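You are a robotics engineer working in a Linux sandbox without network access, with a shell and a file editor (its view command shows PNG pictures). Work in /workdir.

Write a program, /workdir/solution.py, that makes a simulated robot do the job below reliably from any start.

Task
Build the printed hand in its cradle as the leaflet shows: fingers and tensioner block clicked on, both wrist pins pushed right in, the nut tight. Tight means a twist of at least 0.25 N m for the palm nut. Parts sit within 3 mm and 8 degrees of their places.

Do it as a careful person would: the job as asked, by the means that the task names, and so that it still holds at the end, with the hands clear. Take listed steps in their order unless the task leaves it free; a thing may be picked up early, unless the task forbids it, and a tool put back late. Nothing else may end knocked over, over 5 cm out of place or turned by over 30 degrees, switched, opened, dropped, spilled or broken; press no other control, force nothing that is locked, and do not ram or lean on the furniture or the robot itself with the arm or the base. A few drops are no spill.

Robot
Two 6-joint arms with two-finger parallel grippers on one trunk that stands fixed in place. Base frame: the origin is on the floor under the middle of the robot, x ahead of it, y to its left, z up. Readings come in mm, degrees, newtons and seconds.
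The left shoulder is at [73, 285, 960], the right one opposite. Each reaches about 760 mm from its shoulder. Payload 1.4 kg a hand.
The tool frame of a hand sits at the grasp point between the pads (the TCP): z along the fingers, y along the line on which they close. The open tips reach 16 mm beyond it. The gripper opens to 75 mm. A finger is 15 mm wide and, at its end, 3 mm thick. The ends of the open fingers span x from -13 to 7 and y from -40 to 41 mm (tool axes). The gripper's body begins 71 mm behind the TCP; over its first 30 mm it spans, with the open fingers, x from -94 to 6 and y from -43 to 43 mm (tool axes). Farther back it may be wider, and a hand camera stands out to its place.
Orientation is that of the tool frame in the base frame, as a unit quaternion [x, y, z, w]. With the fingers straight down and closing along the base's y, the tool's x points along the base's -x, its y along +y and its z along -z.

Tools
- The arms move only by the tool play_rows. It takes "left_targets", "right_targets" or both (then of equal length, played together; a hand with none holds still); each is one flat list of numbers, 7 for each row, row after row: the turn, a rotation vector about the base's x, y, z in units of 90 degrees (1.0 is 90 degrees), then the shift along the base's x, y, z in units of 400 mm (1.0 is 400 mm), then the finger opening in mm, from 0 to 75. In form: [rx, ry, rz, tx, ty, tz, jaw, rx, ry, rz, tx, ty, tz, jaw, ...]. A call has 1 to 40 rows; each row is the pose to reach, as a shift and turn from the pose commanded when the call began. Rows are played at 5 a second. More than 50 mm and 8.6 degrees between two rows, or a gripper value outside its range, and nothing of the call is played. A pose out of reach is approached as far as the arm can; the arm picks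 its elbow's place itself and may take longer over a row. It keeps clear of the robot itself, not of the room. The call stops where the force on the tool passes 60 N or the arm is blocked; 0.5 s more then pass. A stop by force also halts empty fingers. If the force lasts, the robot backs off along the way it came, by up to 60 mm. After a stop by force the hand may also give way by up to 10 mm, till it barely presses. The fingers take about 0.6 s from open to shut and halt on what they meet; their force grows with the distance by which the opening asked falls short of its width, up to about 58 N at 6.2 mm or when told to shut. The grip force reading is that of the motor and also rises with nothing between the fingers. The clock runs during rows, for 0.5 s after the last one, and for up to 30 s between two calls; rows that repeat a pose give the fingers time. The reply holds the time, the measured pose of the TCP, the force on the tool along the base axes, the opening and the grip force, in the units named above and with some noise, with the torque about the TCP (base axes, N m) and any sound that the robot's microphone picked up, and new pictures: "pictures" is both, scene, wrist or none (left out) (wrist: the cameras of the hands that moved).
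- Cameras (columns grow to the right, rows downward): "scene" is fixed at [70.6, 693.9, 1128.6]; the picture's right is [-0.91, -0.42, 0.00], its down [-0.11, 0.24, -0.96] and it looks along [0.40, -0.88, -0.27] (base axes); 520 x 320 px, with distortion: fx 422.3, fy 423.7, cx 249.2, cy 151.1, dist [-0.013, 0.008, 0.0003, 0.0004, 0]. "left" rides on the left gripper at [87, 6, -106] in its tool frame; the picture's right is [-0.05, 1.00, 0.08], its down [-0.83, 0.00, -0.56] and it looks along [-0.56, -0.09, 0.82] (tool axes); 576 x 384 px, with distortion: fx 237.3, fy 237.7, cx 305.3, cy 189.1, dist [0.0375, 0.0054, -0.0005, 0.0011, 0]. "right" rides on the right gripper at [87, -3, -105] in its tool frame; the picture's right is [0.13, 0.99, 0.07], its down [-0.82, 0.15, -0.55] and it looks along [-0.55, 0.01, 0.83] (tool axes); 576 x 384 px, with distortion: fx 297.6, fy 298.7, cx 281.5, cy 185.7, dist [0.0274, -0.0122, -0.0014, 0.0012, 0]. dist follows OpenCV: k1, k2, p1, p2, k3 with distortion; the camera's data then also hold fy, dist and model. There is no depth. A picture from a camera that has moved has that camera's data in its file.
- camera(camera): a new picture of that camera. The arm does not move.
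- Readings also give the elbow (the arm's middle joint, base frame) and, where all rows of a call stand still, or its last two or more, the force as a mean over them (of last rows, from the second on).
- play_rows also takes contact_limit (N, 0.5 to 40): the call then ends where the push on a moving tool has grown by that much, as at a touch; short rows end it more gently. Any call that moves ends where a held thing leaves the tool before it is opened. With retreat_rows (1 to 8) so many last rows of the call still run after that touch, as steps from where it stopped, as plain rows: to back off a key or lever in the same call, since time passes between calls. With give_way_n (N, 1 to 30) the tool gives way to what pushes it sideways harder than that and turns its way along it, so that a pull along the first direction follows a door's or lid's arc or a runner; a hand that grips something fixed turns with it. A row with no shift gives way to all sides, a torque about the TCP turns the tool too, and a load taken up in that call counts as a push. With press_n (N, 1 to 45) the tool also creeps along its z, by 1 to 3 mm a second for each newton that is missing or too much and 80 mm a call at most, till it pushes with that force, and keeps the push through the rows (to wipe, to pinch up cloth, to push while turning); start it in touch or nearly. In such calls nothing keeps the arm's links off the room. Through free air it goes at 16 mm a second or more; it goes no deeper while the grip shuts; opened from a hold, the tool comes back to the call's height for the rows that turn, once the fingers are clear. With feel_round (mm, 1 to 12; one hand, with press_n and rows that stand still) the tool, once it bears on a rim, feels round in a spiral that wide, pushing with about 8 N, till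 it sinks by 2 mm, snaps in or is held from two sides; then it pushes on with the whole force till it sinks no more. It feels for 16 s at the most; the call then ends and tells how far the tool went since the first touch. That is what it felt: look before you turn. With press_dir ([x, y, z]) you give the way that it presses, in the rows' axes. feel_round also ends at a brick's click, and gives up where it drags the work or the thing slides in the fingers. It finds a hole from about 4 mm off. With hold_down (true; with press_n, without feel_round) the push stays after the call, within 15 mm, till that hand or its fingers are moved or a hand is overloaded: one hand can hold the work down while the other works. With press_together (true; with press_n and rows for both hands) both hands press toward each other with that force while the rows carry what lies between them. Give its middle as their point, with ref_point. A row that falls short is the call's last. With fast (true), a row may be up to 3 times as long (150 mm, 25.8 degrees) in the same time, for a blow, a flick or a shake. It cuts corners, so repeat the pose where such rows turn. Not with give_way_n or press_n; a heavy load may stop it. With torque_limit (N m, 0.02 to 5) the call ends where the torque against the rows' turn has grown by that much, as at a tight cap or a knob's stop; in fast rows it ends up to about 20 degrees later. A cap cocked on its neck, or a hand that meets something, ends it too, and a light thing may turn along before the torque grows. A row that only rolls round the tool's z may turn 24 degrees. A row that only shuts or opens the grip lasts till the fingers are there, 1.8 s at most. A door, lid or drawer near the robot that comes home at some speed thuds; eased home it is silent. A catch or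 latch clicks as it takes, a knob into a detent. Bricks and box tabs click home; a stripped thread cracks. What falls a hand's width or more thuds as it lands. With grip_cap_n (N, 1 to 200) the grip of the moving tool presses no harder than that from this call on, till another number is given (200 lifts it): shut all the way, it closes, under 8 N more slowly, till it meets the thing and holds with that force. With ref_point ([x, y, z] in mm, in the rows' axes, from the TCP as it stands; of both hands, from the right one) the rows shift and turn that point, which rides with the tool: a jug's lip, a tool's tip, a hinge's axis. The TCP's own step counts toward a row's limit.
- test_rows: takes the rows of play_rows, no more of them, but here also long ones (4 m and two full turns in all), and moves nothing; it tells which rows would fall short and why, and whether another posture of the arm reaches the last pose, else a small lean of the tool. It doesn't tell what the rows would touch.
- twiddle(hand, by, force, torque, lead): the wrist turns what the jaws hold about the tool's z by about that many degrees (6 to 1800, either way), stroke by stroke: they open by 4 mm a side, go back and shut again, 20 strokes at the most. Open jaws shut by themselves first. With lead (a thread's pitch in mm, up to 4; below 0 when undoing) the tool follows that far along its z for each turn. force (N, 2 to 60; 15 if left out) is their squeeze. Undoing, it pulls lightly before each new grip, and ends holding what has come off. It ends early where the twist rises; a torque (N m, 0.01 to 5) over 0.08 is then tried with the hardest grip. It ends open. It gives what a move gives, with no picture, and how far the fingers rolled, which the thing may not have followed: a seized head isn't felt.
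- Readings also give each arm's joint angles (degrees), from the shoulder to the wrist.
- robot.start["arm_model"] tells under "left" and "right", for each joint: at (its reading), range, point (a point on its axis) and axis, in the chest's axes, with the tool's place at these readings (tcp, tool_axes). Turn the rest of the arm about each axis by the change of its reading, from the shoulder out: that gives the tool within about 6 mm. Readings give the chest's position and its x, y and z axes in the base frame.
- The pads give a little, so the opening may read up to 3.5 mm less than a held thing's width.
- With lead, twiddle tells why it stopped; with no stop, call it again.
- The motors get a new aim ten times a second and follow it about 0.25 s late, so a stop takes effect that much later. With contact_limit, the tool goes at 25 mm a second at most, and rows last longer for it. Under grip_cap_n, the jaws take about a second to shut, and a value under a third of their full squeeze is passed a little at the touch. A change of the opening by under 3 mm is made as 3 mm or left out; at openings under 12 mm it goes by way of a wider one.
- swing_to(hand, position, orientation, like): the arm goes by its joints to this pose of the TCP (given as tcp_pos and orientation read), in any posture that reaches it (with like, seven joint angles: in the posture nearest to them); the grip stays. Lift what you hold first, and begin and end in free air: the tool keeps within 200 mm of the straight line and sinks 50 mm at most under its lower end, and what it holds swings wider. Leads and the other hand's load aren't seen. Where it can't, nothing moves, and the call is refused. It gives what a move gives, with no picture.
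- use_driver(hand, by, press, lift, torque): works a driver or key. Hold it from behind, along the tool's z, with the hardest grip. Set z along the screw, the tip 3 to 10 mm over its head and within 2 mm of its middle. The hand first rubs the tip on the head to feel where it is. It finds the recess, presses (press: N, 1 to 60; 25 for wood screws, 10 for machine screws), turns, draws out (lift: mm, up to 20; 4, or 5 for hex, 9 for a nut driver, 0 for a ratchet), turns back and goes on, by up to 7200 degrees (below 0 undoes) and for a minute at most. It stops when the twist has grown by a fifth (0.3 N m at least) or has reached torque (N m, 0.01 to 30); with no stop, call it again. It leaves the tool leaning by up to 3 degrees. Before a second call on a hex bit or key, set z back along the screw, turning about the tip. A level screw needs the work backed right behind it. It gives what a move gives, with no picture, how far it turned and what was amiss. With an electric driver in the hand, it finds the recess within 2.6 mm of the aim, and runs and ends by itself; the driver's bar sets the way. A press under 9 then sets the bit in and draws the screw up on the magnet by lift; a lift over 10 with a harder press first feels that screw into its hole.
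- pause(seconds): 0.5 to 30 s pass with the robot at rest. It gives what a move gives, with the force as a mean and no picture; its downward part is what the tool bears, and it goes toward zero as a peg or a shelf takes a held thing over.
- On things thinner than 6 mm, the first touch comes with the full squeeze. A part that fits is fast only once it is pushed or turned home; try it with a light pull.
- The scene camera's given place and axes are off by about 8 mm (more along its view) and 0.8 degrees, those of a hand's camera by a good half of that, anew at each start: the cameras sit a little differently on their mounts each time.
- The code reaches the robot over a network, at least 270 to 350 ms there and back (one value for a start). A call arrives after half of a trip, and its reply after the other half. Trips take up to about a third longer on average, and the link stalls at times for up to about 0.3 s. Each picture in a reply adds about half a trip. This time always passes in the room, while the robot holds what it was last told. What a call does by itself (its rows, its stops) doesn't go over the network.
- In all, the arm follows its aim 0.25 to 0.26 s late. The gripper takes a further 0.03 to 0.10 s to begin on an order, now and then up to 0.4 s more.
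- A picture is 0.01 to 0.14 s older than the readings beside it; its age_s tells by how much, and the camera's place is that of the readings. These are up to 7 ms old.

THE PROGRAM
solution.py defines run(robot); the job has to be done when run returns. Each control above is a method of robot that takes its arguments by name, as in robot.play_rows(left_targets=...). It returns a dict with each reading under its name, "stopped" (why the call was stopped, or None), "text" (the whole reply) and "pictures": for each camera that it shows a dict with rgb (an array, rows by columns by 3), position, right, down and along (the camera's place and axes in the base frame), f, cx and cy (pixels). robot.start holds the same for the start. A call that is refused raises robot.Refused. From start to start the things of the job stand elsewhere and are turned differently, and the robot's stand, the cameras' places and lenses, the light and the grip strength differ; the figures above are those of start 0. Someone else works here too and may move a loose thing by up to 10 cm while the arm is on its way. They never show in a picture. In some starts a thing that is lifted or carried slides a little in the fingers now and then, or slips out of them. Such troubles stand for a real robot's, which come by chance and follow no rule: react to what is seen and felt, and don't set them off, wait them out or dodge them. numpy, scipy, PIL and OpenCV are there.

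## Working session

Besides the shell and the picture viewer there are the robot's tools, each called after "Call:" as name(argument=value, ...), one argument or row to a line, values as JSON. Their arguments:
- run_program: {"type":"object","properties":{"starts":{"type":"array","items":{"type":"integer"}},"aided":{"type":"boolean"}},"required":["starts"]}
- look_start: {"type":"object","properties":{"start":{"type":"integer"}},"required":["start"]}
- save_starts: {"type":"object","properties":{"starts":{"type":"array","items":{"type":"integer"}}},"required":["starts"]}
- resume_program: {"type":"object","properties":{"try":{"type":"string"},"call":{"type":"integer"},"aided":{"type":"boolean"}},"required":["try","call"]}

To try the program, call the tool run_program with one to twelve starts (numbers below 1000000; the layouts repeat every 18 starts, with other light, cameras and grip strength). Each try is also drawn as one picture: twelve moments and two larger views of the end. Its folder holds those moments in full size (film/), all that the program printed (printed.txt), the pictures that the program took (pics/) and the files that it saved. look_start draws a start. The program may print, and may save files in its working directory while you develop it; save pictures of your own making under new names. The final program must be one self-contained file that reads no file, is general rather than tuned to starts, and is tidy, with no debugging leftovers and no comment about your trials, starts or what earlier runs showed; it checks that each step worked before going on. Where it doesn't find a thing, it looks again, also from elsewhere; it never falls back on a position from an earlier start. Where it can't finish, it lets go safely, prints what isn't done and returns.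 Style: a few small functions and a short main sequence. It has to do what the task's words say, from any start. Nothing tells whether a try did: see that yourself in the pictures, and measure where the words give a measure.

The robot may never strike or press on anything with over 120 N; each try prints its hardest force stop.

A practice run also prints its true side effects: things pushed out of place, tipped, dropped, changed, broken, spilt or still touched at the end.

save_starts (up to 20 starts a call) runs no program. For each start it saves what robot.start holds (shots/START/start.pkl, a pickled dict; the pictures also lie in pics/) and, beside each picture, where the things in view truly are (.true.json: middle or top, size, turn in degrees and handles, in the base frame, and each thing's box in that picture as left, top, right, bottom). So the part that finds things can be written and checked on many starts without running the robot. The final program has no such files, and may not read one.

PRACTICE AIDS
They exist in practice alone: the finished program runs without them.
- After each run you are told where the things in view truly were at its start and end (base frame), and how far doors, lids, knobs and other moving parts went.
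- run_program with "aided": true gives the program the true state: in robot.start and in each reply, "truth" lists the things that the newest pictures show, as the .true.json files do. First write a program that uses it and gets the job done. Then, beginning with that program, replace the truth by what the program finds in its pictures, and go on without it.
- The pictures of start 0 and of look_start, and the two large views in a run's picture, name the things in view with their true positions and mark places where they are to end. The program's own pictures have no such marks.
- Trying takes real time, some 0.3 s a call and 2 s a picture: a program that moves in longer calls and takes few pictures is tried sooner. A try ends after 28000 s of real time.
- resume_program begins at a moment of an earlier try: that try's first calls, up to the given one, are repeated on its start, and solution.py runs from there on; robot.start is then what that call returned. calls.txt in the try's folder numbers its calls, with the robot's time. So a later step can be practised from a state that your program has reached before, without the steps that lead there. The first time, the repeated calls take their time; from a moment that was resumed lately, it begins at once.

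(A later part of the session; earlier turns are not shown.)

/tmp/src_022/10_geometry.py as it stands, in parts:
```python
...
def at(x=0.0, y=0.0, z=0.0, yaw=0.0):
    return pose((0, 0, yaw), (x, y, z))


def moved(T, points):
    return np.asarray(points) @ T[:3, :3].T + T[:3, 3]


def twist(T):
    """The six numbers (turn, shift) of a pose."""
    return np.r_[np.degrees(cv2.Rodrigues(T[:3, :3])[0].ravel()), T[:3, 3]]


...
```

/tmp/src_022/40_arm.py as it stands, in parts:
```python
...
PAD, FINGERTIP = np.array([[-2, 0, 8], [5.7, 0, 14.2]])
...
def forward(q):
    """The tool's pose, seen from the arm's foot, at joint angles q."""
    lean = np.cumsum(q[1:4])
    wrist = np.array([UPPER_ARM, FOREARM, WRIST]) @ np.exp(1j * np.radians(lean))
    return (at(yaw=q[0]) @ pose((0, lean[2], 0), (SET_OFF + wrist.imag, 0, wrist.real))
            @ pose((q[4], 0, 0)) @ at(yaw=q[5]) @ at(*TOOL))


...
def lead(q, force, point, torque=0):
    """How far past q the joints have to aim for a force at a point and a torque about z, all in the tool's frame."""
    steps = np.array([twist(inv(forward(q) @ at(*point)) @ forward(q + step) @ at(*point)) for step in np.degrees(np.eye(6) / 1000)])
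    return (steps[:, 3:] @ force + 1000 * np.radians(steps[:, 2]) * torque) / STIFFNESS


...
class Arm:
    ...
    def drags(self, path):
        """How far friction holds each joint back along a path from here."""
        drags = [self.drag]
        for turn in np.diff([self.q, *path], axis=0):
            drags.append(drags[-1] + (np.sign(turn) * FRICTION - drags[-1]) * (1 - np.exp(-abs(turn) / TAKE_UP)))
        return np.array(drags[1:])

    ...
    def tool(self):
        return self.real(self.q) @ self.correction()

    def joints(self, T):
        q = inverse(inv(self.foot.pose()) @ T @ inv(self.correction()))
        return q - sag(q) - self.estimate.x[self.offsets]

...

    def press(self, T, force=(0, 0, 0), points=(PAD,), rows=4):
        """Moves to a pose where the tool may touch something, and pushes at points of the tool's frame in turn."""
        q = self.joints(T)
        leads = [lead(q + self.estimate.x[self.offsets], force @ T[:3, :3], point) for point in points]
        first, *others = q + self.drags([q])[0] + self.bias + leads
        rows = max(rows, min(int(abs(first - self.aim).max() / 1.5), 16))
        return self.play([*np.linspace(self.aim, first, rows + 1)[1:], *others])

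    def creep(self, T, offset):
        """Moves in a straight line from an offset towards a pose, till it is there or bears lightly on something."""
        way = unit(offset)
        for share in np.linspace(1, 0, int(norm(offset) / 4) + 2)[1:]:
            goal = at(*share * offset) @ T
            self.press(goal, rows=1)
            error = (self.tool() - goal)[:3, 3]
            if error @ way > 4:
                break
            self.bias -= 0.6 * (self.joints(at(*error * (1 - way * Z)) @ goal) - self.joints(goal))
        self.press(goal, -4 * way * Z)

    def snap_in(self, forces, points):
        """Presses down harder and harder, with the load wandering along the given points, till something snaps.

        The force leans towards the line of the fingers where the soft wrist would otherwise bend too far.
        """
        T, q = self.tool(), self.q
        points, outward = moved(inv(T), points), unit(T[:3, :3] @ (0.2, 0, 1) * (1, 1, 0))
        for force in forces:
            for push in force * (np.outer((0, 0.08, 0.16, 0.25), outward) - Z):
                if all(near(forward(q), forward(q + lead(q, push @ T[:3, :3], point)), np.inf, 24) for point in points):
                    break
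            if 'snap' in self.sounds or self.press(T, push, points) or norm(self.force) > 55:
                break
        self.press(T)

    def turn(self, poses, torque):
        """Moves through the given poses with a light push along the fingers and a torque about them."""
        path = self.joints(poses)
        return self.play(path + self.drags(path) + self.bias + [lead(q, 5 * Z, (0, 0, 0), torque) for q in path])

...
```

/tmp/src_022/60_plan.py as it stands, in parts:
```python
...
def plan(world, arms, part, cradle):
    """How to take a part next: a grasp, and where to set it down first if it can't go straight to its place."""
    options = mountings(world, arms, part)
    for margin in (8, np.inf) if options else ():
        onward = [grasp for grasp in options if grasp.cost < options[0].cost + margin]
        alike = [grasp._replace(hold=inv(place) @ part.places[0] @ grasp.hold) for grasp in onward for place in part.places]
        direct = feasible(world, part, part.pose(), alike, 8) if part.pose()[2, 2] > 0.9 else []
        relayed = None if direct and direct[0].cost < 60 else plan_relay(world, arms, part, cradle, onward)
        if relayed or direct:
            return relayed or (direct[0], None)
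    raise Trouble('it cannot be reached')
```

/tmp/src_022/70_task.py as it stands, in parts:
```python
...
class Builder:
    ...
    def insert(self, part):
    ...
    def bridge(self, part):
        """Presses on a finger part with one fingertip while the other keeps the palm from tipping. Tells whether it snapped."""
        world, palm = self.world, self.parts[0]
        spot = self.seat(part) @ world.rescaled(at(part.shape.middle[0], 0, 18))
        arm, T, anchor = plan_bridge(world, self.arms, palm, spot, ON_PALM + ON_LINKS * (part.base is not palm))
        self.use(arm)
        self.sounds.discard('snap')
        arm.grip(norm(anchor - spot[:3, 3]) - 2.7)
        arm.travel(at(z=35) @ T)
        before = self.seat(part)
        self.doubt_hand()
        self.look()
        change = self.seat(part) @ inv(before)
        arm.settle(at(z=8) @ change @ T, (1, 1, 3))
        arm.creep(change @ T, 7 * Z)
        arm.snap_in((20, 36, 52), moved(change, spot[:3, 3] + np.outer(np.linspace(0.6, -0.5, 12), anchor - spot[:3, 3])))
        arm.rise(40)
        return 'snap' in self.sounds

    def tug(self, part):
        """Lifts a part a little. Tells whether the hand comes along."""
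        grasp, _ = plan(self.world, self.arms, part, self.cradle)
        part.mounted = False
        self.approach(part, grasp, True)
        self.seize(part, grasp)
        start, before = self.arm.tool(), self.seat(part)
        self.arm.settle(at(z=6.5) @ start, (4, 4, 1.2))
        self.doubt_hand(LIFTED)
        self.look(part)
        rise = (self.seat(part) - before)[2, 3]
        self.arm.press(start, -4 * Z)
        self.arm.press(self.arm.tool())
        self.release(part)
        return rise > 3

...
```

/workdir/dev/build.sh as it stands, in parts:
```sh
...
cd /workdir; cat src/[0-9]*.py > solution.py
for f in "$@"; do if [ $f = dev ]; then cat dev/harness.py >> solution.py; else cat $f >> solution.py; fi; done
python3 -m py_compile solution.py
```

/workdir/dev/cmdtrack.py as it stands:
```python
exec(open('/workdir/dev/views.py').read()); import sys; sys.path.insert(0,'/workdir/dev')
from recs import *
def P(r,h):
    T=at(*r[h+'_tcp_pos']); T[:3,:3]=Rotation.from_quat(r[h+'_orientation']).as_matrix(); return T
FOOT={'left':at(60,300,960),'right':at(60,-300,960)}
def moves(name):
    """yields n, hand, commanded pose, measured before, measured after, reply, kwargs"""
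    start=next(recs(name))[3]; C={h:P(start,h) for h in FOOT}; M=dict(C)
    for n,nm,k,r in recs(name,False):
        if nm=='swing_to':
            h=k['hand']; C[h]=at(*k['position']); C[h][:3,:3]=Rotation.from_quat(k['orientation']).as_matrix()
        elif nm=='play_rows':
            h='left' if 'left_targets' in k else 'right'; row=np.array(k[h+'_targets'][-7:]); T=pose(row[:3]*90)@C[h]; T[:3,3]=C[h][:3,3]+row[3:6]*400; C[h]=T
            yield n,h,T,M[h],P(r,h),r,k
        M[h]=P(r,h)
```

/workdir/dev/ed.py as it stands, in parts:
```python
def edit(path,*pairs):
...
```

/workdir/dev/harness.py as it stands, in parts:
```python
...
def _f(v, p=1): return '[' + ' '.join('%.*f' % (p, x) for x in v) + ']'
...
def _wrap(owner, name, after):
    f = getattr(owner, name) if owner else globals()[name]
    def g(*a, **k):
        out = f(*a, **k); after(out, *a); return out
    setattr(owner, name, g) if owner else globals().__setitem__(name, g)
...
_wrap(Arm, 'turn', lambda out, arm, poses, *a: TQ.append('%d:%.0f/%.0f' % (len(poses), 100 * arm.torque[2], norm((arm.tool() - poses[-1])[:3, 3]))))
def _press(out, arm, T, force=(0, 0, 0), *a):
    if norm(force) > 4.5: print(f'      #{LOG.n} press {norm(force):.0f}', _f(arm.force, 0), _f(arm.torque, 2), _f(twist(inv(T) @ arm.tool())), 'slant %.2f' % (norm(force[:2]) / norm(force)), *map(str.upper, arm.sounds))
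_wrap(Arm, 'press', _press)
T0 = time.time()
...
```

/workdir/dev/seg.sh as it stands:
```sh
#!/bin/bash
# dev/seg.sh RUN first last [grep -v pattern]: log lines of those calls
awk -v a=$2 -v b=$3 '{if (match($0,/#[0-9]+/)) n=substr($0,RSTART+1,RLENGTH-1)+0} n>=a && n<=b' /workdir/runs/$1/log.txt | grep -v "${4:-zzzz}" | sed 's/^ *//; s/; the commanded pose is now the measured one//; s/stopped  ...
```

```bash
cd /workdir && cat > /tmp/e8.py <<'EOF'
import sys; sys.path.insert(0,'dev')
from ed import edit
edit('src/40_arm.py',
(("    def press(self, T", "        rows = max(rows"), '''    def downward(self, q, force, point):
        """The lead for a downward force. It leans outwards where the aim would otherwise turn too far from the hand."""
        q, outward = q + self.estimate.x[self.offsets], at(yaw=q[0])[:3, 0]
        for slant in np.linspace(0, 0.36, 13):
            ahead = lead(q, force * (slant * outward - Z) @ forward(q)[:3, :3], point)
            turn = norm(twist(inv(forward(q)) @ forward(q + ahead))[:3])
            if turn < 26:
                return ahead
        return ahead * min(1, 29 / turn)

    def press(self, T, force=0, points=(PAD,), rows=4):
        """Moves to a pose where the tool may touch something, and pushes down at points of the tool's frame in turn."""
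        q = self.joints(T)
        first, *others = q + self.drags([q])[0] + self.bias + [self.downward(q, force, point) for point in points]
'''),
("        self.press(goal, -4 * way * Z)", "        self.press(goal, 4 * way[2])"),
(("    def snap_in(self", "    def turn(self"), '''    def snap_in(self, forces, points):
        """Presses down harder and harder, with the load wandering along the given points, till something snaps."""
        T = self.tool()
        for force in forces:
            if 'snap' in self.sounds or self.press(T, force, moved(inv(T), points)) or norm(self.force) > 55:
                break
        self.press(T)

'''))
edit('src/70_task.py', ("self.arm.press(start, -4 * Z)", "self.arm.press(start, 4)"), ("(20, 36, 52)", "(25, 40, 52, 60)"))
edit('src/60_plan.py', ("direct[0].cost < 60 else", "direct[0].cost < options[0].cost + 55 else"))
edit('dev/harness.py', (("def _press", "_wrap(Arm, 'press'"), '''def _press(out, arm, T, force=0, *a):
    if force > 4.5: print(f'      #{LOG.n} press {force:.0f}', _f(arm.force, 0), _f(arm.torque, 2), _f(twist(inv(T) @ arm.tool())), *map(str.upper, arm.sounds))
'''))
EOF
python3 /tmp/e8.py; python3 dev/lows.py 022 | cut -c1-420
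```

```text
palm             ok 12 mean [ 0.1 -0.1 -0.  -0.2  0.1  1.8] sd [0.4 0.2 0.3]
      bad 42:(2.6,0.3|8)
green link       ok 18 mean [-0.  -0.7 -0.1  0.4 -0.9  1.1] sd [0.6 0.4 0.7]
      bad 42:(1.4,-0.5|5) 42:(-0.1,-0.4|5) 42:(4.1,2.8|12) 48:(-0.1,-0.9|15) 48:(-1.3,0.5|15) 48:(0.7,2.3|14) 51:(0.0,-0.5|6)
yellow link      ok 14 mean [-0.  -0.4  0.1 -0.1 -0.4  1.3] sd [0.9 0.4 0.8]
orange link      ok 12 mean [ 0.  -0.2  0.2 -0.2  0.1  1.5] sd [0.7 0.3 0.7]
      bad 39:(-1.6,-0.0|9) 43:(-0.5,-0.2|6)
red link         ok 13 mean [-0.1 -0.3 -0.   0.1  0.2  1.3] sd [0.7 0.2 0.6]
purple link      ok 12 mean [ 0.1 -0.2 -0.1  0.5  0.3  2. ] sd [0.5 0.1 1.2]
      bad 37:(2.0,-0.2|7) 37:(0.5,0.3|8) 37:(0.8,0.4|8) 37:(-1.4,0.4|10) 37:(-1.2,0.3|10) 37:(1.7,-0.1|8) 37:(0.9,0.4|7) 37:(0.9,-0.0|7) 37:(0.6,0.3|7) 37:(0.5,0.3|7) 37:(0.7,0.7|7) 37:(0.8,-0.1|7) 38:(-0.4,0.0|10) 38:(1.1,0.4|8) 38:(-0.5,1.1|10) 38:(-1.7,0.2|12) 38:(0.7,0.9|8) 38:(-1.3,0.9|11)
green tip        ok 17 mean [-0.1 -0.2  0.1  0.4  0.1  0.7] sd [0.6 0.2 0.6]
      bad 37:(4.0,2.9|12) 37:(4.2,4.3|19) 37:(2.5,2.5|20) 37:(3.0,2.8|22) 48:(-2.2,-3.3|13)
yellow tip       ok 12 mean [-0.1 -0.3  0.   0.   0.1  0.5] sd [0.8 0.2 0.5]
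      bad 36:(-2.9,0.2|8) 37:(2.3,-1.8|16) 37:(1.0,-2.0|17) 37:(0.5,1.3|16) 37:(2.1,-0.4|17) 37:(1.6,-2.0|17) 37:(0.8,4.3|16) 37:(1.9,-0.5|16) 37:(-3.9,-2.6|15) 37:(1.5,-1.2|17) 37:(-1.5,-2.5|17) 37:(0.9,-2.2|17) 37:(-3.2,-2.0|18) 37:(3.4,-1.5|16) 37:(-0.2,-5.7|15) 37:(-4.1,-2.3|15) 37:(2.4,-3.1|16) 37:(0.7,1.5|15) 37:(4.6,1.4|17) 37:(4.6,-3.7|14) 37:(-0.8,0.5|17) 37:(0.0,0.0|14) 37:(-3.2,-0.7|14) 37:(2.5,-0.2|15) 37
orange tip       ok 14 mean [-0.1 -0.   0.1  0.1  0.1  1.4] sd [1.5 0.3 1.4]
      bad 37:(-2.7,2.3|12) 37:(-1.7,3.4|13) 37:(-4.0,1.7|14) 37:(2.1,-3.5|14) 37:(-0.5,0.2|13) 37:(-1.7,-2.2|14) 37:(-4.3,-1.6|15) 37:(-0.8,-1.3|17) 37:(-0.0,3.4|12) 37:(3.8,-1.6|14) 37:(0.1,2.4|13) 37:(-1.8,-2.7|18) 38:(-1.0,-0.4|6) 38:(-1.0,-0.6|5) 38:(1.5,0.0|8) 38:(2.0,-0.8|8) 38:(1.7,-0.4|9) 38:(-0.9,-0.1|5) 42:(2.1,-0.3|8) 43:(-3.2,-0.6|17) 47:(3.9,0.5|8) 47:(0.2,0.3|6) 48:(0.5,-0.1|9) 51:(1.3,0.9|13)
red tip          ok 23 mean [-0.  -0.2 -0.1  0.6  0.1  0.8] sd [1.6 0.6 1. ]
      bad 36:(-0.3,0.3|6) 43:(2.2,-0.2|10) 43:(0.3,0.2|8) 43:(2.7,2.7|15) 43:(0.2,0.1|7) 43:(4.5,-0.5|9) 43:(0.4,-0.6|8)
cover            ok 7 mean [ 0.  -0.1 -0.2 -0.2 -0.2  0.8] sd [0.5 0.4 1.7]
      bad 39:(2.3,-0.4|16)
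nut              ok 10 mean [-0.4  0.1  0.3 -0.5  0.   0.4] sd [1.1 1.1 1.8]
      bad 48:(-0.4,-1.7|5)
purple tip       ok 8 mean [-0.1  0.1 -0.1 -0.3 -0.   1.3] sd [0.5 0.3 0.6]
      bad 48:(4.8,-3.1|14) 48:(-1.2,0.3|6)
tendon bar       ok 9 mean [ 0.  -0.1  0.1 -0.4  0.3  1.2] sd [1.4 0.4 0.7]
      bad 40:(5.2,-1.0|18) 40:(4.2,1.9|25) 40:(2.9,-2.1|25) 40:(-1.2,0.5|26) 40:(4.9,-1.0|24) 40:(0.2,0.5|17) 48:(-2.0,0.8|24)
cuff             ok 6 mean [-0.7 -0.2 -0.4  0.3 -0.6  1.6] sd [0.7 0.6 1. ]
      bad 39:(-6.3,-0.3|11) 39:(1.3,0.1|24)
first wrist pin  ok 11 mean [ 0.5  0.4 -0.2 -0.9  0.3 -0.3] sd [1.1 0.4 0.7]
      bad 39:(-11.8,0.5|0) 39:(-12.3,-0.1|-0) 39:(-11.4,0.9|1) 39:(-12.3,-1.4|1) 39:(-12.2,-1.2|1) 39:(-13.8,-3.6|-2) 39:(-13.8,-3.0|-2) 39:(-11.7,-0.7|2) 40:(-5.0,1.0|0) 48:(-6.8,-1.3|1) 48:(-12.5,-1.7|-0) 50:(-6.3,0.9|-1) 50:(-5.3,0.4|-1) 50:(-5.5,0.4|-0) 51:(-15.5,0.8|-3) 51:(-12.4,0.1|1) 51:(-6.8,1.0|1) 51:(-13.6,0.0|-0) 51:(-6.2,0.8|1)
second wrist pin ok 8 mean [ 0.1  0.4  0.5 -1.9 -0.2 -0.2] sd [1.3 0.6 0.5]
tensioner block  ok 5 mean [-0.2 -0.  -0.1 -0.2  0.1  1.8] sd [1.1 0.2 0.7]
```

```bash
cd /workdir && cat dev/jt.py; grep -n "PLAN\|: " runs/022_start37/log.txt | grep -v play_rows | sed -n '8,22p' | cut -c1-130; grep "LOWER purple" runs/022_start37/log.txt | head -3
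```

```text
# python3 dev/jt.py RUN a b : per move: measured joints, aim - measured, force
exec(open('/workdir/dev/cmdtrack.py').read())
name,a,b=sys.argv[1],int(sys.argv[2]),int(sys.argv[3])
f=lambda v,p=1:'['+' '.join('%.*f'%(p,x) for x in v)+']'
for n,h,C,M0,M1,r,k in moves(name):
    if n>b: break
    if n>=a:
        qa,q=inverse(inv(FOOT[h])@C),inverse(inv(FOOT[h])@M1)
        print(n,h[0],len(k[h+'_targets'])//7,'q',f(q),'aim-q',f(qa-q),'p',f(M1[:3,3]),'F',f(r[h+'_ft_force'],0),'w%.0f'%r[h+'_opening'],r.get('heard',''),(r['stopped'] or '')[:30])
71:#266 t=80 PLAN purple link at [312 -554 742 -165 0] right cost 11 w 14 lean -6  
99:purple link: it did not go in
102:#374 t=94 PLAN purple link at [373 -585 742 15 0] right cost 2 w 14 lean 12  
130:purple link: it did not go in
133:#475 t=113 PLAN purple link at [374 -660 742 0 0] right cost 17 w 14 lean 12  
144:#514 t=118 PLAN green tip at [308 115 743 92 0] right cost 2 w 14 lean 12  
170:#595 t=129 PLAN green tip at [476 -318 761 -6 2] right cost 2 w 14 lean 12  
174:green tip: it did not click
175:#617 t=133 PLAN green tip at [475 -320 762 -5 2] right cost 6 w 14 lean 30  
197:#686 t=146 PLAN green tip at [475 -319 761 -4 2] right cost 6 w 14 lean 30  
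201:green tip: it did not click
202:#710 t=151 PLAN green tip at [475 -321 761 -6 2] right cost 19 w 14 lean -6  
207:green tip: the hand was held up
211:#746 t=162 PLAN green tip at [378 -584 743 14 0] right cost 20 w 14 lean 30  
229:green tip: the hand was held up
  #294 LOWER purple link [-0.8 -0.6 -0.0 2.0 -0.2 7.3] base [0.0 -0.3 0.9 0.4 0.1 0.2]
  #305 LOWER purple link [-0.2 -0.2 0.1 0.5 0.3 8.3] base [-0.1 -0.3 0.9 0.4 -0.1 0.2]
  #321 LOWER purple link [-0.4 -0.3 0.1 0.8 0.4 8.1] base [-0.1 -0.3 1.0 0.4 -0.3 0.2]
```

```bash
cd /workdir && python3 dev/jt.py 022_start37 283 322 | cut -c1-170
```

```text
283 r 1 q [19.8 38.7 83.0 62.9 5.5 -33.1] aim-q [0.3 0.6 -0.1 -0.6 0.6 0.5] p [396.7 -221.3 800.0] F [-2 -2 0] w14  
285 r 1 q [20.2 39.5 83.0 62.4 6.2 -31.9] aim-q [0.1 0.6 0.3 -0.5 0.1 0.1] p [396.3 -220.1 795.6] F [-2 -2 2] w14  
286 r 1 q [19.9 39.6 83.2 62.6 5.3 -32.6] aim-q [0.1 0.6 0.6 -0.3 0.0 -0.1] p [393.9 -220.7 794.0] F [0 1 1] w14  
287 r 1 q [20.0 39.6 83.1 62.7 5.4 -32.5] aim-q [0.1 -0.2 0.2 -0.4 0.5 -0.1] p [394.0 -220.4 794.2] F [-1 -0 1] w14  
288 r 1 q [19.9 39.5 83.1 62.4 5.8 -32.5] aim-q [0.2 -0.7 0.2 -0.3 0.4 -0.1] p [395.9 -221.2 794.9] F [3 1 -2] w14  
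289 r 1 q [20.1 39.6 83.1 62.6 5.8 -32.4] aim-q [0.1 -0.6 0.2 -0.2 0.3 -0.2] p [394.7 -220.0 794.8] F [1 -1 -1] w14  
290 r 1 q [20.1 39.5 83.4 61.6 5.7 -32.4] aim-q [0.0 0.5 0.5 -0.3 0.1 -0.3] p [396.6 -219.7 793.0] F [0 0 0] w14  
291 r 1 q [19.8 39.6 84.0 60.9 5.7 -32.5] aim-q [0.2 0.6 0.5 -0.4 0.1 -0.3] p [395.8 -221.4 790.2] F [2 2 1] w14  
292 r 1 q [20.0 39.8 84.0 60.5 5.7 -32.6] aim-q [0.2 0.9 -0.1 -0.6 0.2 -0.1] p [396.4 -219.8 788.7] F [-1 0 0] w14  
293 r 4 q [20.1 40.0 84.0 60.3 5.4 -32.5] aim-q [0.1 1.7 0.4 -1.2 -0.4 -0.1] p [396.7 -218.8 787.5] F [-2 -2 4] w14  
295 r 4 q [20.2 37.6 83.8 61.9 5.4 -32.8] aim-q [0.1 -0.8 -0.1 0.1 -0.0 0.0] p [398.1 -218.0 803.0] F [2 0 -2] w14  
297 r 1 q [20.1 37.9 82.7 63.8 5.5 -32.9] aim-q [-0.2 0.7 0.1 -0.0 0.2 -0.4] p [396.5 -218.9 805.9] F [-0 -0 -0] w14  
298 r 1 q [20.0 38.7 82.7 64.0 5.5 -32.9] aim-q [-0.3 0.5 0.1 -0.2 0.2 -0.3] p [394.3 -220.3 802.0] F [-1 -0 1] w14  
300 r 1 q [19.9 39.6 83.2 62.4 5.7 -32.7] aim-q [-0.4 0.6 0.4 -0.3 0.4 -0.2] p [394.9 -221.5 793.8] F [-4 -1 1] w14  
301 r 1 q [19.8 40.1 82.9 62.4 5.7 -32.8] aim-q [-0.2 0.6 0.1 -0.6 0.3 -0.2] p [395.6 -222.3 791.8] F [-2 -1 0] w14  
302 r 1 q [19.9 40.3 83.3 61.7 5.7 -32.7] aim-q [-0.1 0.8 0.6 -0.5 0.3 -0.2] p [395.6 -221.4 789.1] F [-2 -1 1] w14  
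303 r 1 q [19.8 40.2 83.5 61.4 5.7 -32.8] aim-q [-0.0 1.3 0.8 -0.9 0.3 -0.1] p [396.1 -221.7 788.9] F [0 1 4] w14  
304 r 4 q [20.0 40.3 83.5 61.1 5.6 -32.8] aim-q [-0.3 2.1 0.9 -1.9 -0.5 -0.1] p [396.1 -220.1 787.9] F [-0 3 6] w14  
306 r 4 q [19.9 38.7 83.0 63.2 5.8 -32.8] aim-q [0.1 -0.8 -0.1 -0.3 0.2 -0.1] p [395.4 -221.6 800.1] F [0 -0 -1] w14  
309 r 1 q [19.9 38.8 83.6 62.1 5.7 -32.7] aim-q [-0.0 0.9 0.4 -0.1 0.3 -0.2] p [395.9 -221.3 796.9] F [0 -0 2] w14  
310 r 1 q [20.1 40.1 83.0 62.9 5.8 -32.9] aim-q [-0.1 0.8 0.1 -0.1 0.2 -0.1] p [393.0 -221.5 792.2] F [-5 -2 1] w14  
311 r 1 q [19.9 39.5 83.7 62.2 5.7 -32.9] aim-q [-0.1 -0.7 0.4 -0.1 0.2 0.1] p [393.5 -222.0 793.2] F [4 1 -1] w14  
312 r 1 q [19.9 39.6 83.2 62.7 5.7 -32.8] aim-q [-0.0 -1.0 -0.2 0.1 0.1 0.2] p [393.8 -222.3 794.2] F [-1 -0 -1] w14  
313 r 1 q [19.9 38.1 83.2 62.4 5.7 -32.8] aim-q [0.1 -0.9 0.3 -0.1 0.1 0.2] p [399.2 -220.1 802.4] F [0 1 -1] w14  
314 r 1 q [20.0 39.2 83.6 62.6 5.7 -32.7] aim-q [-0.0 1.0 0.3 -0.0 0.1 0.1] p [392.8 -221.2 795.6] F [-1 -2 1] w14  
315 r 1 q [19.8 39.8 83.3 62.5 5.7 -32.6] aim-q [0.1 0.4 -0.2 -0.1 0.1 -0.2] p [393.6 -222.4 792.9] F [2 1 -0] w14  
316 r 1 q [19.8 39.3 83.1 63.0 5.7 -32.9] aim-q [0.2 -1.1 -0.0 -0.5 0.1 -0.3] p [394.7 -222.0 796.5] F [-2 -0 -1] w14  
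317 r 1 q [20.1 39.4 83.8 61.4 5.7 -32.9] aim-q [0.1 0.8 0.4 -0.3 0.1 -0.1] p [395.4 -220.2 792.2] F [1 0 0] w14  
318 r 1 q [20.1 39.8 84.0 60.9 5.8 -32.8] aim-q [-0.0 0.8 0.1 -0.5 -0.0 -0.3] p [395.6 -220.4 789.3] F [3 1 2] w14  
319 r 1 q [20.0 39.9 83.9 60.8 5.7 -32.8] aim-q [0.0 1.1 0.7 -1.2 0.0 -0.3] p [395.8 -220.4 788.8] F [3 2 4] w14  
320 r 4 q [20.2 40.0 84.0 60.5 5.7 -32.8] aim-q [-0.1 1.9 1.1 -2.1 -0.8 -0.2] p [396.0 -219.5 787.6] F [1 0 7] w14  
322 r 4 q [20.1 38.5 83.6 62.1 5.7 -33.2] aim-q [0.3 -0.9 0.1 -0.1 0.1 0.1] p [396.8 -219.6 798.9] F [1 -1 -2] w14  
```

```bash
cd /workdir && head -3 dev/pics.py; W=150 dev/seg.sh 022_start37 281 322 | head -14; python3 dev/pics.py 022_start37 299 305 -c 2 -s 4 --crop 210,90,360,250 2>&1 | tail -3
```

```text
# python3 dev/pics.py 008_start19 43 65 [-c cols] [-s scale] [--crop l t r b] : pictures of those calls (or the last picture before) -> v/a.png
import sys,pickle,zlib,argparse,cv2,numpy as np
a=argparse.ArgumentParser(); a.add_argument('items',nargs='+'); a.add_argument('-c',type=int,default=3); a.add_argument('-s',type=float,default=1); a.add_argument('--crop',type=int,nargs=4); a.add_argument('-o',default='v/a.png'); a=a.parse_args()
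#281 hold w=13.9 e=0.58 c=0.52 lat 0.2 ray -0.7 rot 0.6 [0.1 -0.1 0.0 -1.2 -0.1 0.3] | true [0.3 2.1 -0.7] -82 0
#284 hold w=13.9 e=0.48 c=0.55 lat 0.0 ray -0.9 rot 0.1 [0.1 -0.1 0.1 -1.2 -0.1 0.3] | true [0.2 3.2 -0.6] -82 1
#294 hold w=13.9 e=0.45 c=0.61 lat 0.1 ray -1.0 rot 1.2 [0.3 -0.1 0.1 -1.2 -0.1 0.2] | true [0.7 2.4 0.6] -82 1
#294 LOWER purple link [-0.8 -0.6 -0.0 2.0 -0.2 7.3] base [0.0 -0.3 0.9 0.4 0.1 0.2]
#296 hold w=13.9 e=0.57 c=0.54 lat 0.1 ray -0.4 rot 0.3 [0.1 -0.2 0.3 -1.1 -0.1 0.2] | true [0.8 3.1 -0.1] -82 2
#299 hold w=13.9 e=0.52 c=0.57 lat 0.1 ray -0.3 rot 0.2 [0.1 -0.3 0.3 -1.1 -0.2 0.2] | true [0.1 2.6 -0.5] -82 1
#305 hold w=13.9 e=0.43 c=0.63 lat 0.1 ray -1.1 rot 0.8 [0.2 -0.2 0.2 -1.1 -0.1 0.2] | true [-0.2 2.5 -0.2] -82 1
#305 LOWER purple link [-0.2 -0.2 0.1 0.5 0.3 8.3] base [-0.1 -0.3 0.9 0.4 -0.1 0.2]
#307 hold w=13.9 e=0.56 c=0.57 lat 0.0 ray -1.2 rot 0.4 [0.0 -0.1 0.3 -1.1 -0.1 0.1] | true [-0.1 2.8 -0.0] -82 1
#308 hold w=13.9 e=0.56 c=0.57 lat 0.0 ray -1.1 rot 0.2 [0.0 -0.0 0.3 -1.1 -0.2 0.0] | true [-0.1 2.8 -0.1] -82 1
#321 hold w=13.9 e=0.46 c=0.59 lat 0.0 ray -0.8 rot 0.7 [0.1 -0.1 0.2 -1.0 -0.1 0.0] | true [-0.1 3.4 -0.0] -82 1
#321 LOWER purple link [-0.4 -0.3 0.1 0.8 0.4 8.1] base [-0.1 -0.3 1.0 0.4 -0.3 0.2]
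usage: pics.py [-h] [-c C] [-s S] [--crop CROP CROP CROP CROP] [-o O]
               items [items ...]
pics.py: error: argument --crop: expected 4 arguments
```

View /workdir/v/a.png

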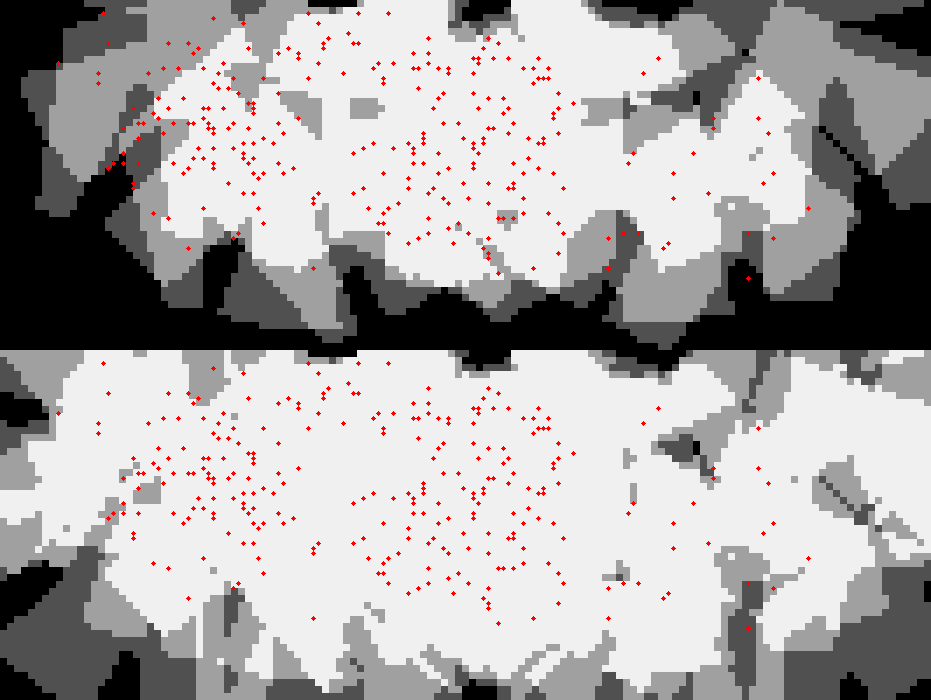

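```bash
cd /workdir && wc -l src/*.py && cat src/40_arm.py
```

```text
  194 src/10_geometry.py
  116 src/20_shapes.py
  106 src/30_picture.py
  251 src/40_arm.py
  351 src/50_world.py
  261 src/60_plan.py
  447 src/70_task.py
 1726 total
# ---------------------------------------------------------------- arms

SET_OFF, UPPER_ARM, FOREARM, WRIST, TOOL = 20.0, 264.0, 252.2, 74.0, np.array([44, 0, 166.3])
LIMITS = np.array([[-140, -85, 13, -86.5, -85, -116], [140, 115, 158, 86.5, 85, 116]])
STIFFNESS = np.array([80, 80, 80, 10, 10, 10]) * np.pi / 180  # N m a degree
FRICTION = np.array([0.28, 0.85, 0.45, 0.35, 0.35, 0.35])  # how far a moving joint trails its aim
TAKE_UP = np.array([0.3, 0.12, 0.15, 0.2, 0.3, 0.3])  # the turn over which its friction changes sides
PAD, FINGERTIP = np.array([[-2, 0, 8], [5.7, 0, 14.2]])
OUT_OF_REACH = 'a pose was out of reach'


def forward(q):
    """The tool's pose, seen from the arm's foot, at joint angles q."""
    lean = np.cumsum(q[1:4])
    wrist = np.array([UPPER_ARM, FOREARM, WRIST]) @ np.exp(1j * np.radians(lean))
    return (at(yaw=q[0]) @ pose((0, lean[2], 0), (SET_OFF + wrist.imag, 0, wrist.real))
            @ pose((q[4], 0, 0)) @ at(yaw=q[5]) @ at(*TOOL))


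def inverse(T):
    """Joint angles for one or many tool poses. Out of reach, the elbow is past its limit."""
    x, y, z = np.moveaxis(T[..., :3, 3] - T[..., :3, :3] @ TOOL, -1, 0)
    bearing = np.arctan2(y, x)
    axes = (T[..., 0, :3] + 1j * T[..., 1, :3]) * np.exp(-1j * bearing)[..., None]
    lean = np.arctan2(axes[..., 2].real, T[..., 2, 2])
    reach = z + 1j * (np.hypot(x, y) - SET_OFF) - WRIST * np.exp(1j * lean)
    elbow = np.arccos(np.clip((abs(reach) ** 2 - UPPER_ARM ** 2 - FOREARM ** 2) / (2 * UPPER_ARM * FOREARM), -1, 0.975))
    shoulder = np.angle(reach / (UPPER_ARM + FOREARM * np.exp(1j * elbow)))
    return np.degrees(np.stack([bearing, shoulder, elbow, (lean - shoulder - elbow + np.pi) % (2 * np.pi) - np.pi,
                                -np.arcsin(axes[..., 2].imag), np.arctan2(axes[..., 0].imag, axes[..., 1].imag)], -1))


def lead(q, force, point, torque=0):
    """How far past q the joints have to aim for a force at a point and a torque about z, all in the tool's frame."""
    steps = np.array([twist(inv(forward(q) @ at(*point)) @ forward(q + step) @ at(*point)) for step in np.degrees(np.eye(6) / 1000)])
    return (steps[:, 3:] @ force + 1000 * np.radians(steps[:, 2]) * torque) / STIFFNESS


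def strain(q):
    """A cost that grows as the joints near their limits, and is endless beyond them."""
    room = np.minimum(q - LIMITS[0], LIMITS[1] - q) / (1, 1, 2.5, 1, 1, 1)
    return np.where(room.min(-1) < 2, np.inf, 12 * (ramp(room, 14, 2) ** 2).sum(-1))


def sag(q):
    """How far the joints give under the arm's own weight."""
    upper, fore, hand = np.moveaxis(np.sin(np.radians(np.cumsum(q[..., 1:4], axis=-1))), -1, 0)
    return np.multiply.outer(0.3 * upper + 0.17 * fore, np.eye(6)[1]) + np.multiply.outer(0.45 * hand, np.eye(6)[3])


def camera_pose(data):
    T = at(*data['position'])
    T[:3, :3] = Rotation.from_matrix(np.transpose([data['right'], data['down'], data['along']])).as_matrix()
    return T


class Trouble(Exception):
    """A step did not work."""


class Arm:
    """One arm. Its poses are true ones: the readings, corrected by what the camera has seen."""

    def __init__(self, robot, side, estimate, sounds):
        self.robot, self.side, self.estimate, self.sounds = robot, side, estimate, sounds
        self.foot = Frame(estimate, None, at(60, 300 if side == 'left' else -300, 960), (0.3, 0.5, 0.1, 12, 12, 4))
        self.offsets = estimate.unknowns(0.8, 0.8, 0.8, 3, 3, 3)
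        self.q, self.drag, self.bias = np.zeros((3, 6))
        self.note(robot.start)
        self.aim, self.jaw, self.view, self.astray = self.q, 75, None, False
        bracket = inv(self.foot.base @ forward(self.q)) @ camera_pose(robot.start['pictures'][side])
        self.bracket = Frame(estimate, None, bracket, (0.4, 0.4, 0.4, 8, 8, 15))
        home = np.array([0, 20, 75, 85, 0, 0])
        estimate.learn(self.unknowns(), lambda: np.r_[(self.real(home) - self.foot.base @ forward(home))[:3, 3] / 3, 0, 0, 0])

    def note(self, reply):
        T = at(*reply[self.side + '_tcp_pos'])
        T[:3, :3] = Rotation.from_quat(reply[self.side + '_orientation']).as_matrix()
        q = inverse(inv(self.foot.base) @ T)
        self.q, self.drag, self.opening = q, self.drags([q])[0], reply[self.side + '_opening']
        self.force, self.torque = np.array([reply[self.side + '_ft_force'], reply[self.side + '_wrist_torque']])
        self.posture = list(map(float, reply[self.side + '_joint angles']))
        self.sounds.update(sound for sound in ('snap', 'pop') if sound in reply.get('heard', ''))
        return reply

    def drags(self, path):
        """How far friction holds each joint back along a path from here."""
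        drags = [self.drag]
        for turn in np.diff([self.q, *path], axis=0):
            drags.append(drags[-1] + (np.sign(turn) * FRICTION - drags[-1]) * (1 - np.exp(-abs(turn) / TAKE_UP)))
        return np.array(drags[1:])

    def unknowns(self):
        return np.r_[self.foot.own, self.offsets]

    def real(self, q):
        return self.foot.pose() @ forward(q + self.estimate.x[self.offsets] + sag(q))

    def find_camera(self, data):
        """Learns from the fingers in a picture how the camera sits on its bracket."""
        picture, jaws = Picture(data), Shape(jaw_solids(self.side, self.opening))
        seen = inv(self.bracket.base)
        poses = shifted(seen, around(12, 1), around(12, 1), around(26, 2))
        index = jaws.edges(self.bracket.base[:3, 3], 400)
        seen = poses[picture.agreement(jaws, poses, index, 2).argmax()]
        for _ in range(2):
            seen, _ = picture.fit(jaws, seen, jaws.edges(inv(seen)[:3, 3]), (0.4, 0.4, 0.4, 5, 5, 5))
        self.estimate.learn(self.bracket.own, lambda: twist(self.bracket.pose() @ seen) / 0.2)
        self.estimate.solve()

    def photograph(self):
        self.view = View(self, self.robot.camera(camera=self.side)['pictures'][self.side], self.opening)
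        return self.view

    def correction(self):
        return self.view.tool.local() if self.view else np.eye(4)

    def tool(self):
        return self.real(self.q) @ self.correction()

    def joints(self, T):
        q = inverse(inv(self.foot.pose()) @ T @ inv(self.correction()))
        return q - sag(q) - self.estimate.x[self.offsets]

    def strain(self, T):
        """The cost of a pose, which has to be within reach both as it is read and as it truly is."""
        q = self.joints(T)
        q[..., 2] = np.minimum(q[..., 2], inverse(inv(self.foot.base) @ T)[..., 2])
        return strain(q)

    def play(self, aims, **options):
        """Sends the arm through the given joint angles. Returns why it did not get to the last, if so."""
        start, poses = forward(self.aim), []
        for a, b in itertools.pairwise([self.aim, *aims]):
            step = twist(inv(forward(a)) @ forward(b))
            poses += map(forward, np.linspace(a, b, int(max(norm(step[:3]) / 8.3, norm(step[3:]) / 45)) + 2)[1:])
        rows = [[*twist(T @ inv(start))[:3] / 90, *(T - start)[:3, 3] / 400, self.jaw] for T in poses]
        reply = self.note(self.robot.play_rows(**{self.side + '_targets': np.ravel(rows).tolist()}, **options))
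        mishap = reply['stopped'] or any(key.startswith(self.side + ' hand') for key in reply) and OUT_OF_REACH
        self.aim = aims[-1]
        if mishap:
            self.steady()
        return mishap

    def steady(self):
        """Makes the pose that the arm has got to the commanded one, which a call that ends early leaves open."""
        T, self.aim, self.astray = self.foot.base @ forward(self.q), self.q, True
        with contextlib.suppress(self.robot.Refused):
            self.note(self.robot.swing_to(hand=self.side, position=T[:3, 3].tolist(), like=self.posture,
                                          orientation=Rotation.from_matrix(T[:3, :3]).as_quat().tolist()))
            self.astray = False

    def follow(self, waypoints, pace=32):
        """Moves through free air by way of the given joint angles. Tells whether all were within reach."""
        path = []
        for a, b in itertools.pairwise([self.q, *np.clip(waypoints, *LIMITS)]):
            steps = [twist(inv(A) @ B) for A, B in itertools.pairwise(map(forward, np.linspace(a, b, 6)))]
            count = 5 * max(max(norm(step[:3]) / 7, norm(step[3:]) / pace) for step in steps)
            path += list(np.linspace(a, b, int(count) + 2)[1:])
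        for batch in np.array_split(path + self.drags(path) + self.bias, len(path) // 20 + 1):
            mishap = self.play(batch)
            if mishap is OUT_OF_REACH:
                return False
            if mishap:
                raise Trouble(mishap)
        surprise = self.aim - self.q - self.drag - self.bias
        self.bias = np.clip(self.bias + np.where(abs(surprise) > 1, 1, 0.6) * surprise, -2, 2)
        return True

    def glide(self, T):
        start = self.tool()
        step = twist(inv(start) @ T)
        shares = np.linspace(0, 1, int(norm(step[3:]) / 12) + 2)[1:]
        return self.follow([self.joints(start @ untwist(step * share)) for share in shares])

    def rise(self, height):
        self.glide(at(z=height) @ self.tool())
        if self.astray:
            self.steady()

    def settle(self, T, within):
        """Moves to a pose till the tool is within the given distance, or distances along x, y and z."""
        for leeway in (1, 1, 1, 1, 1, 1, 1.3, 1.6, 2, 3):
            if norm((self.tool() - T)[:3, 3] / within) < leeway and near(self.tool(), T, 7, leeway) or not self.glide(T):
                break
        if not near(self.tool(), T, 7, 3):
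            raise Trouble('the hand was held up')

    def downward(self, q, force, point):
        """The lead for a downward force. It leans outwards where the aim would otherwise turn too far from the hand."""
        q, outward = q + self.estimate.x[self.offsets], at(yaw=q[0])[:3, 0]
        for slant in np.linspace(0, 0.36, 13):
            ahead = lead(q, force * (slant * outward - Z) @ forward(q)[:3, :3], point)
            turn = norm(twist(inv(forward(q)) @ forward(q + ahead))[:3])
            if turn < 26:
                return ahead
        return ahead * min(1, 29 / turn)

    def press(self, T, force=0, points=(PAD,), rows=4):
        """Moves to a pose where the tool may touch something, and pushes down at points of the tool's frame in turn."""
        q = self.joints(T)
        first, *others = q + self.drags([q])[0] + self.bias + [self.downward(q, force, point) for point in points]
        rows = max(rows, min(int(abs(first - self.aim).max() / 1.5), 16))
        return self.play([*np.linspace(self.aim, first, rows + 1)[1:], *others])

    def creep(self, T, offset):
        """Moves in a straight line from an offset towards a pose, till it is there or bears lightly on something."""
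        way = unit(offset)
        for share in np.linspace(1, 0, int(norm(offset) / 4) + 2)[1:]:
            goal = at(*share * offset) @ T
            self.press(goal, rows=1)
            error = (self.tool() - goal)[:3, 3]
            if error @ way > 4:
                break
            self.bias -= 0.6 * (self.joints(at(*error * (1 - way * Z)) @ goal) - self.joints(goal))
        self.press(goal, 4 * way[2])

    def snap_in(self, forces, points):
        """Presses down harder and harder, with the load wandering along the given points, till something snaps."""
        T = self.tool()
        for force in forces:
            if 'snap' in self.sounds or self.press(T, force, moved(inv(T), points)) or norm(self.force) > 55:
                break
        self.press(T)

    def turn(self, poses, torque):
        """Moves through the given poses with a light push along the fingers and a torque about them."""
        path = self.joints(poses)
        return self.play(path + self.drags(path) + self.bias + [lead(q, 5 * Z, (0, 0, 0), torque) for q in path])

    def aloft(self, T):
        """A pose over T from which the arm can swing round, clear of the table's things and of the trunk."""
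        spot = (T - self.foot.base)[:2, 3]
        spot = self.foot.base[:2, 3] + unit(spot) * np.clip(norm(spot), 280, 430)
        return at(*spot - T[:2, 3], max(0, 900 - T[2, 3])) @ T

    def travel(self, T):
        start = self.tool()
        waypoints = [T] if near(start, T, 70, 25) else [self.aloft(start), self.aloft(T), T]
        self.follow(self.joints(np.array(waypoints)))

    def park(self):
        rest = self.real(np.array([70 if self.side == 'left' else -70, 16, 80, 82, 0, 0]))
        if not near(self.tool(), rest, 30, 10):
            self.travel(rest)

    def grip(self, jaw, force=200):
        self.jaw = min(jaw, 75)
        self.play([self.aim] * 3, grip_cap_n=force)
```

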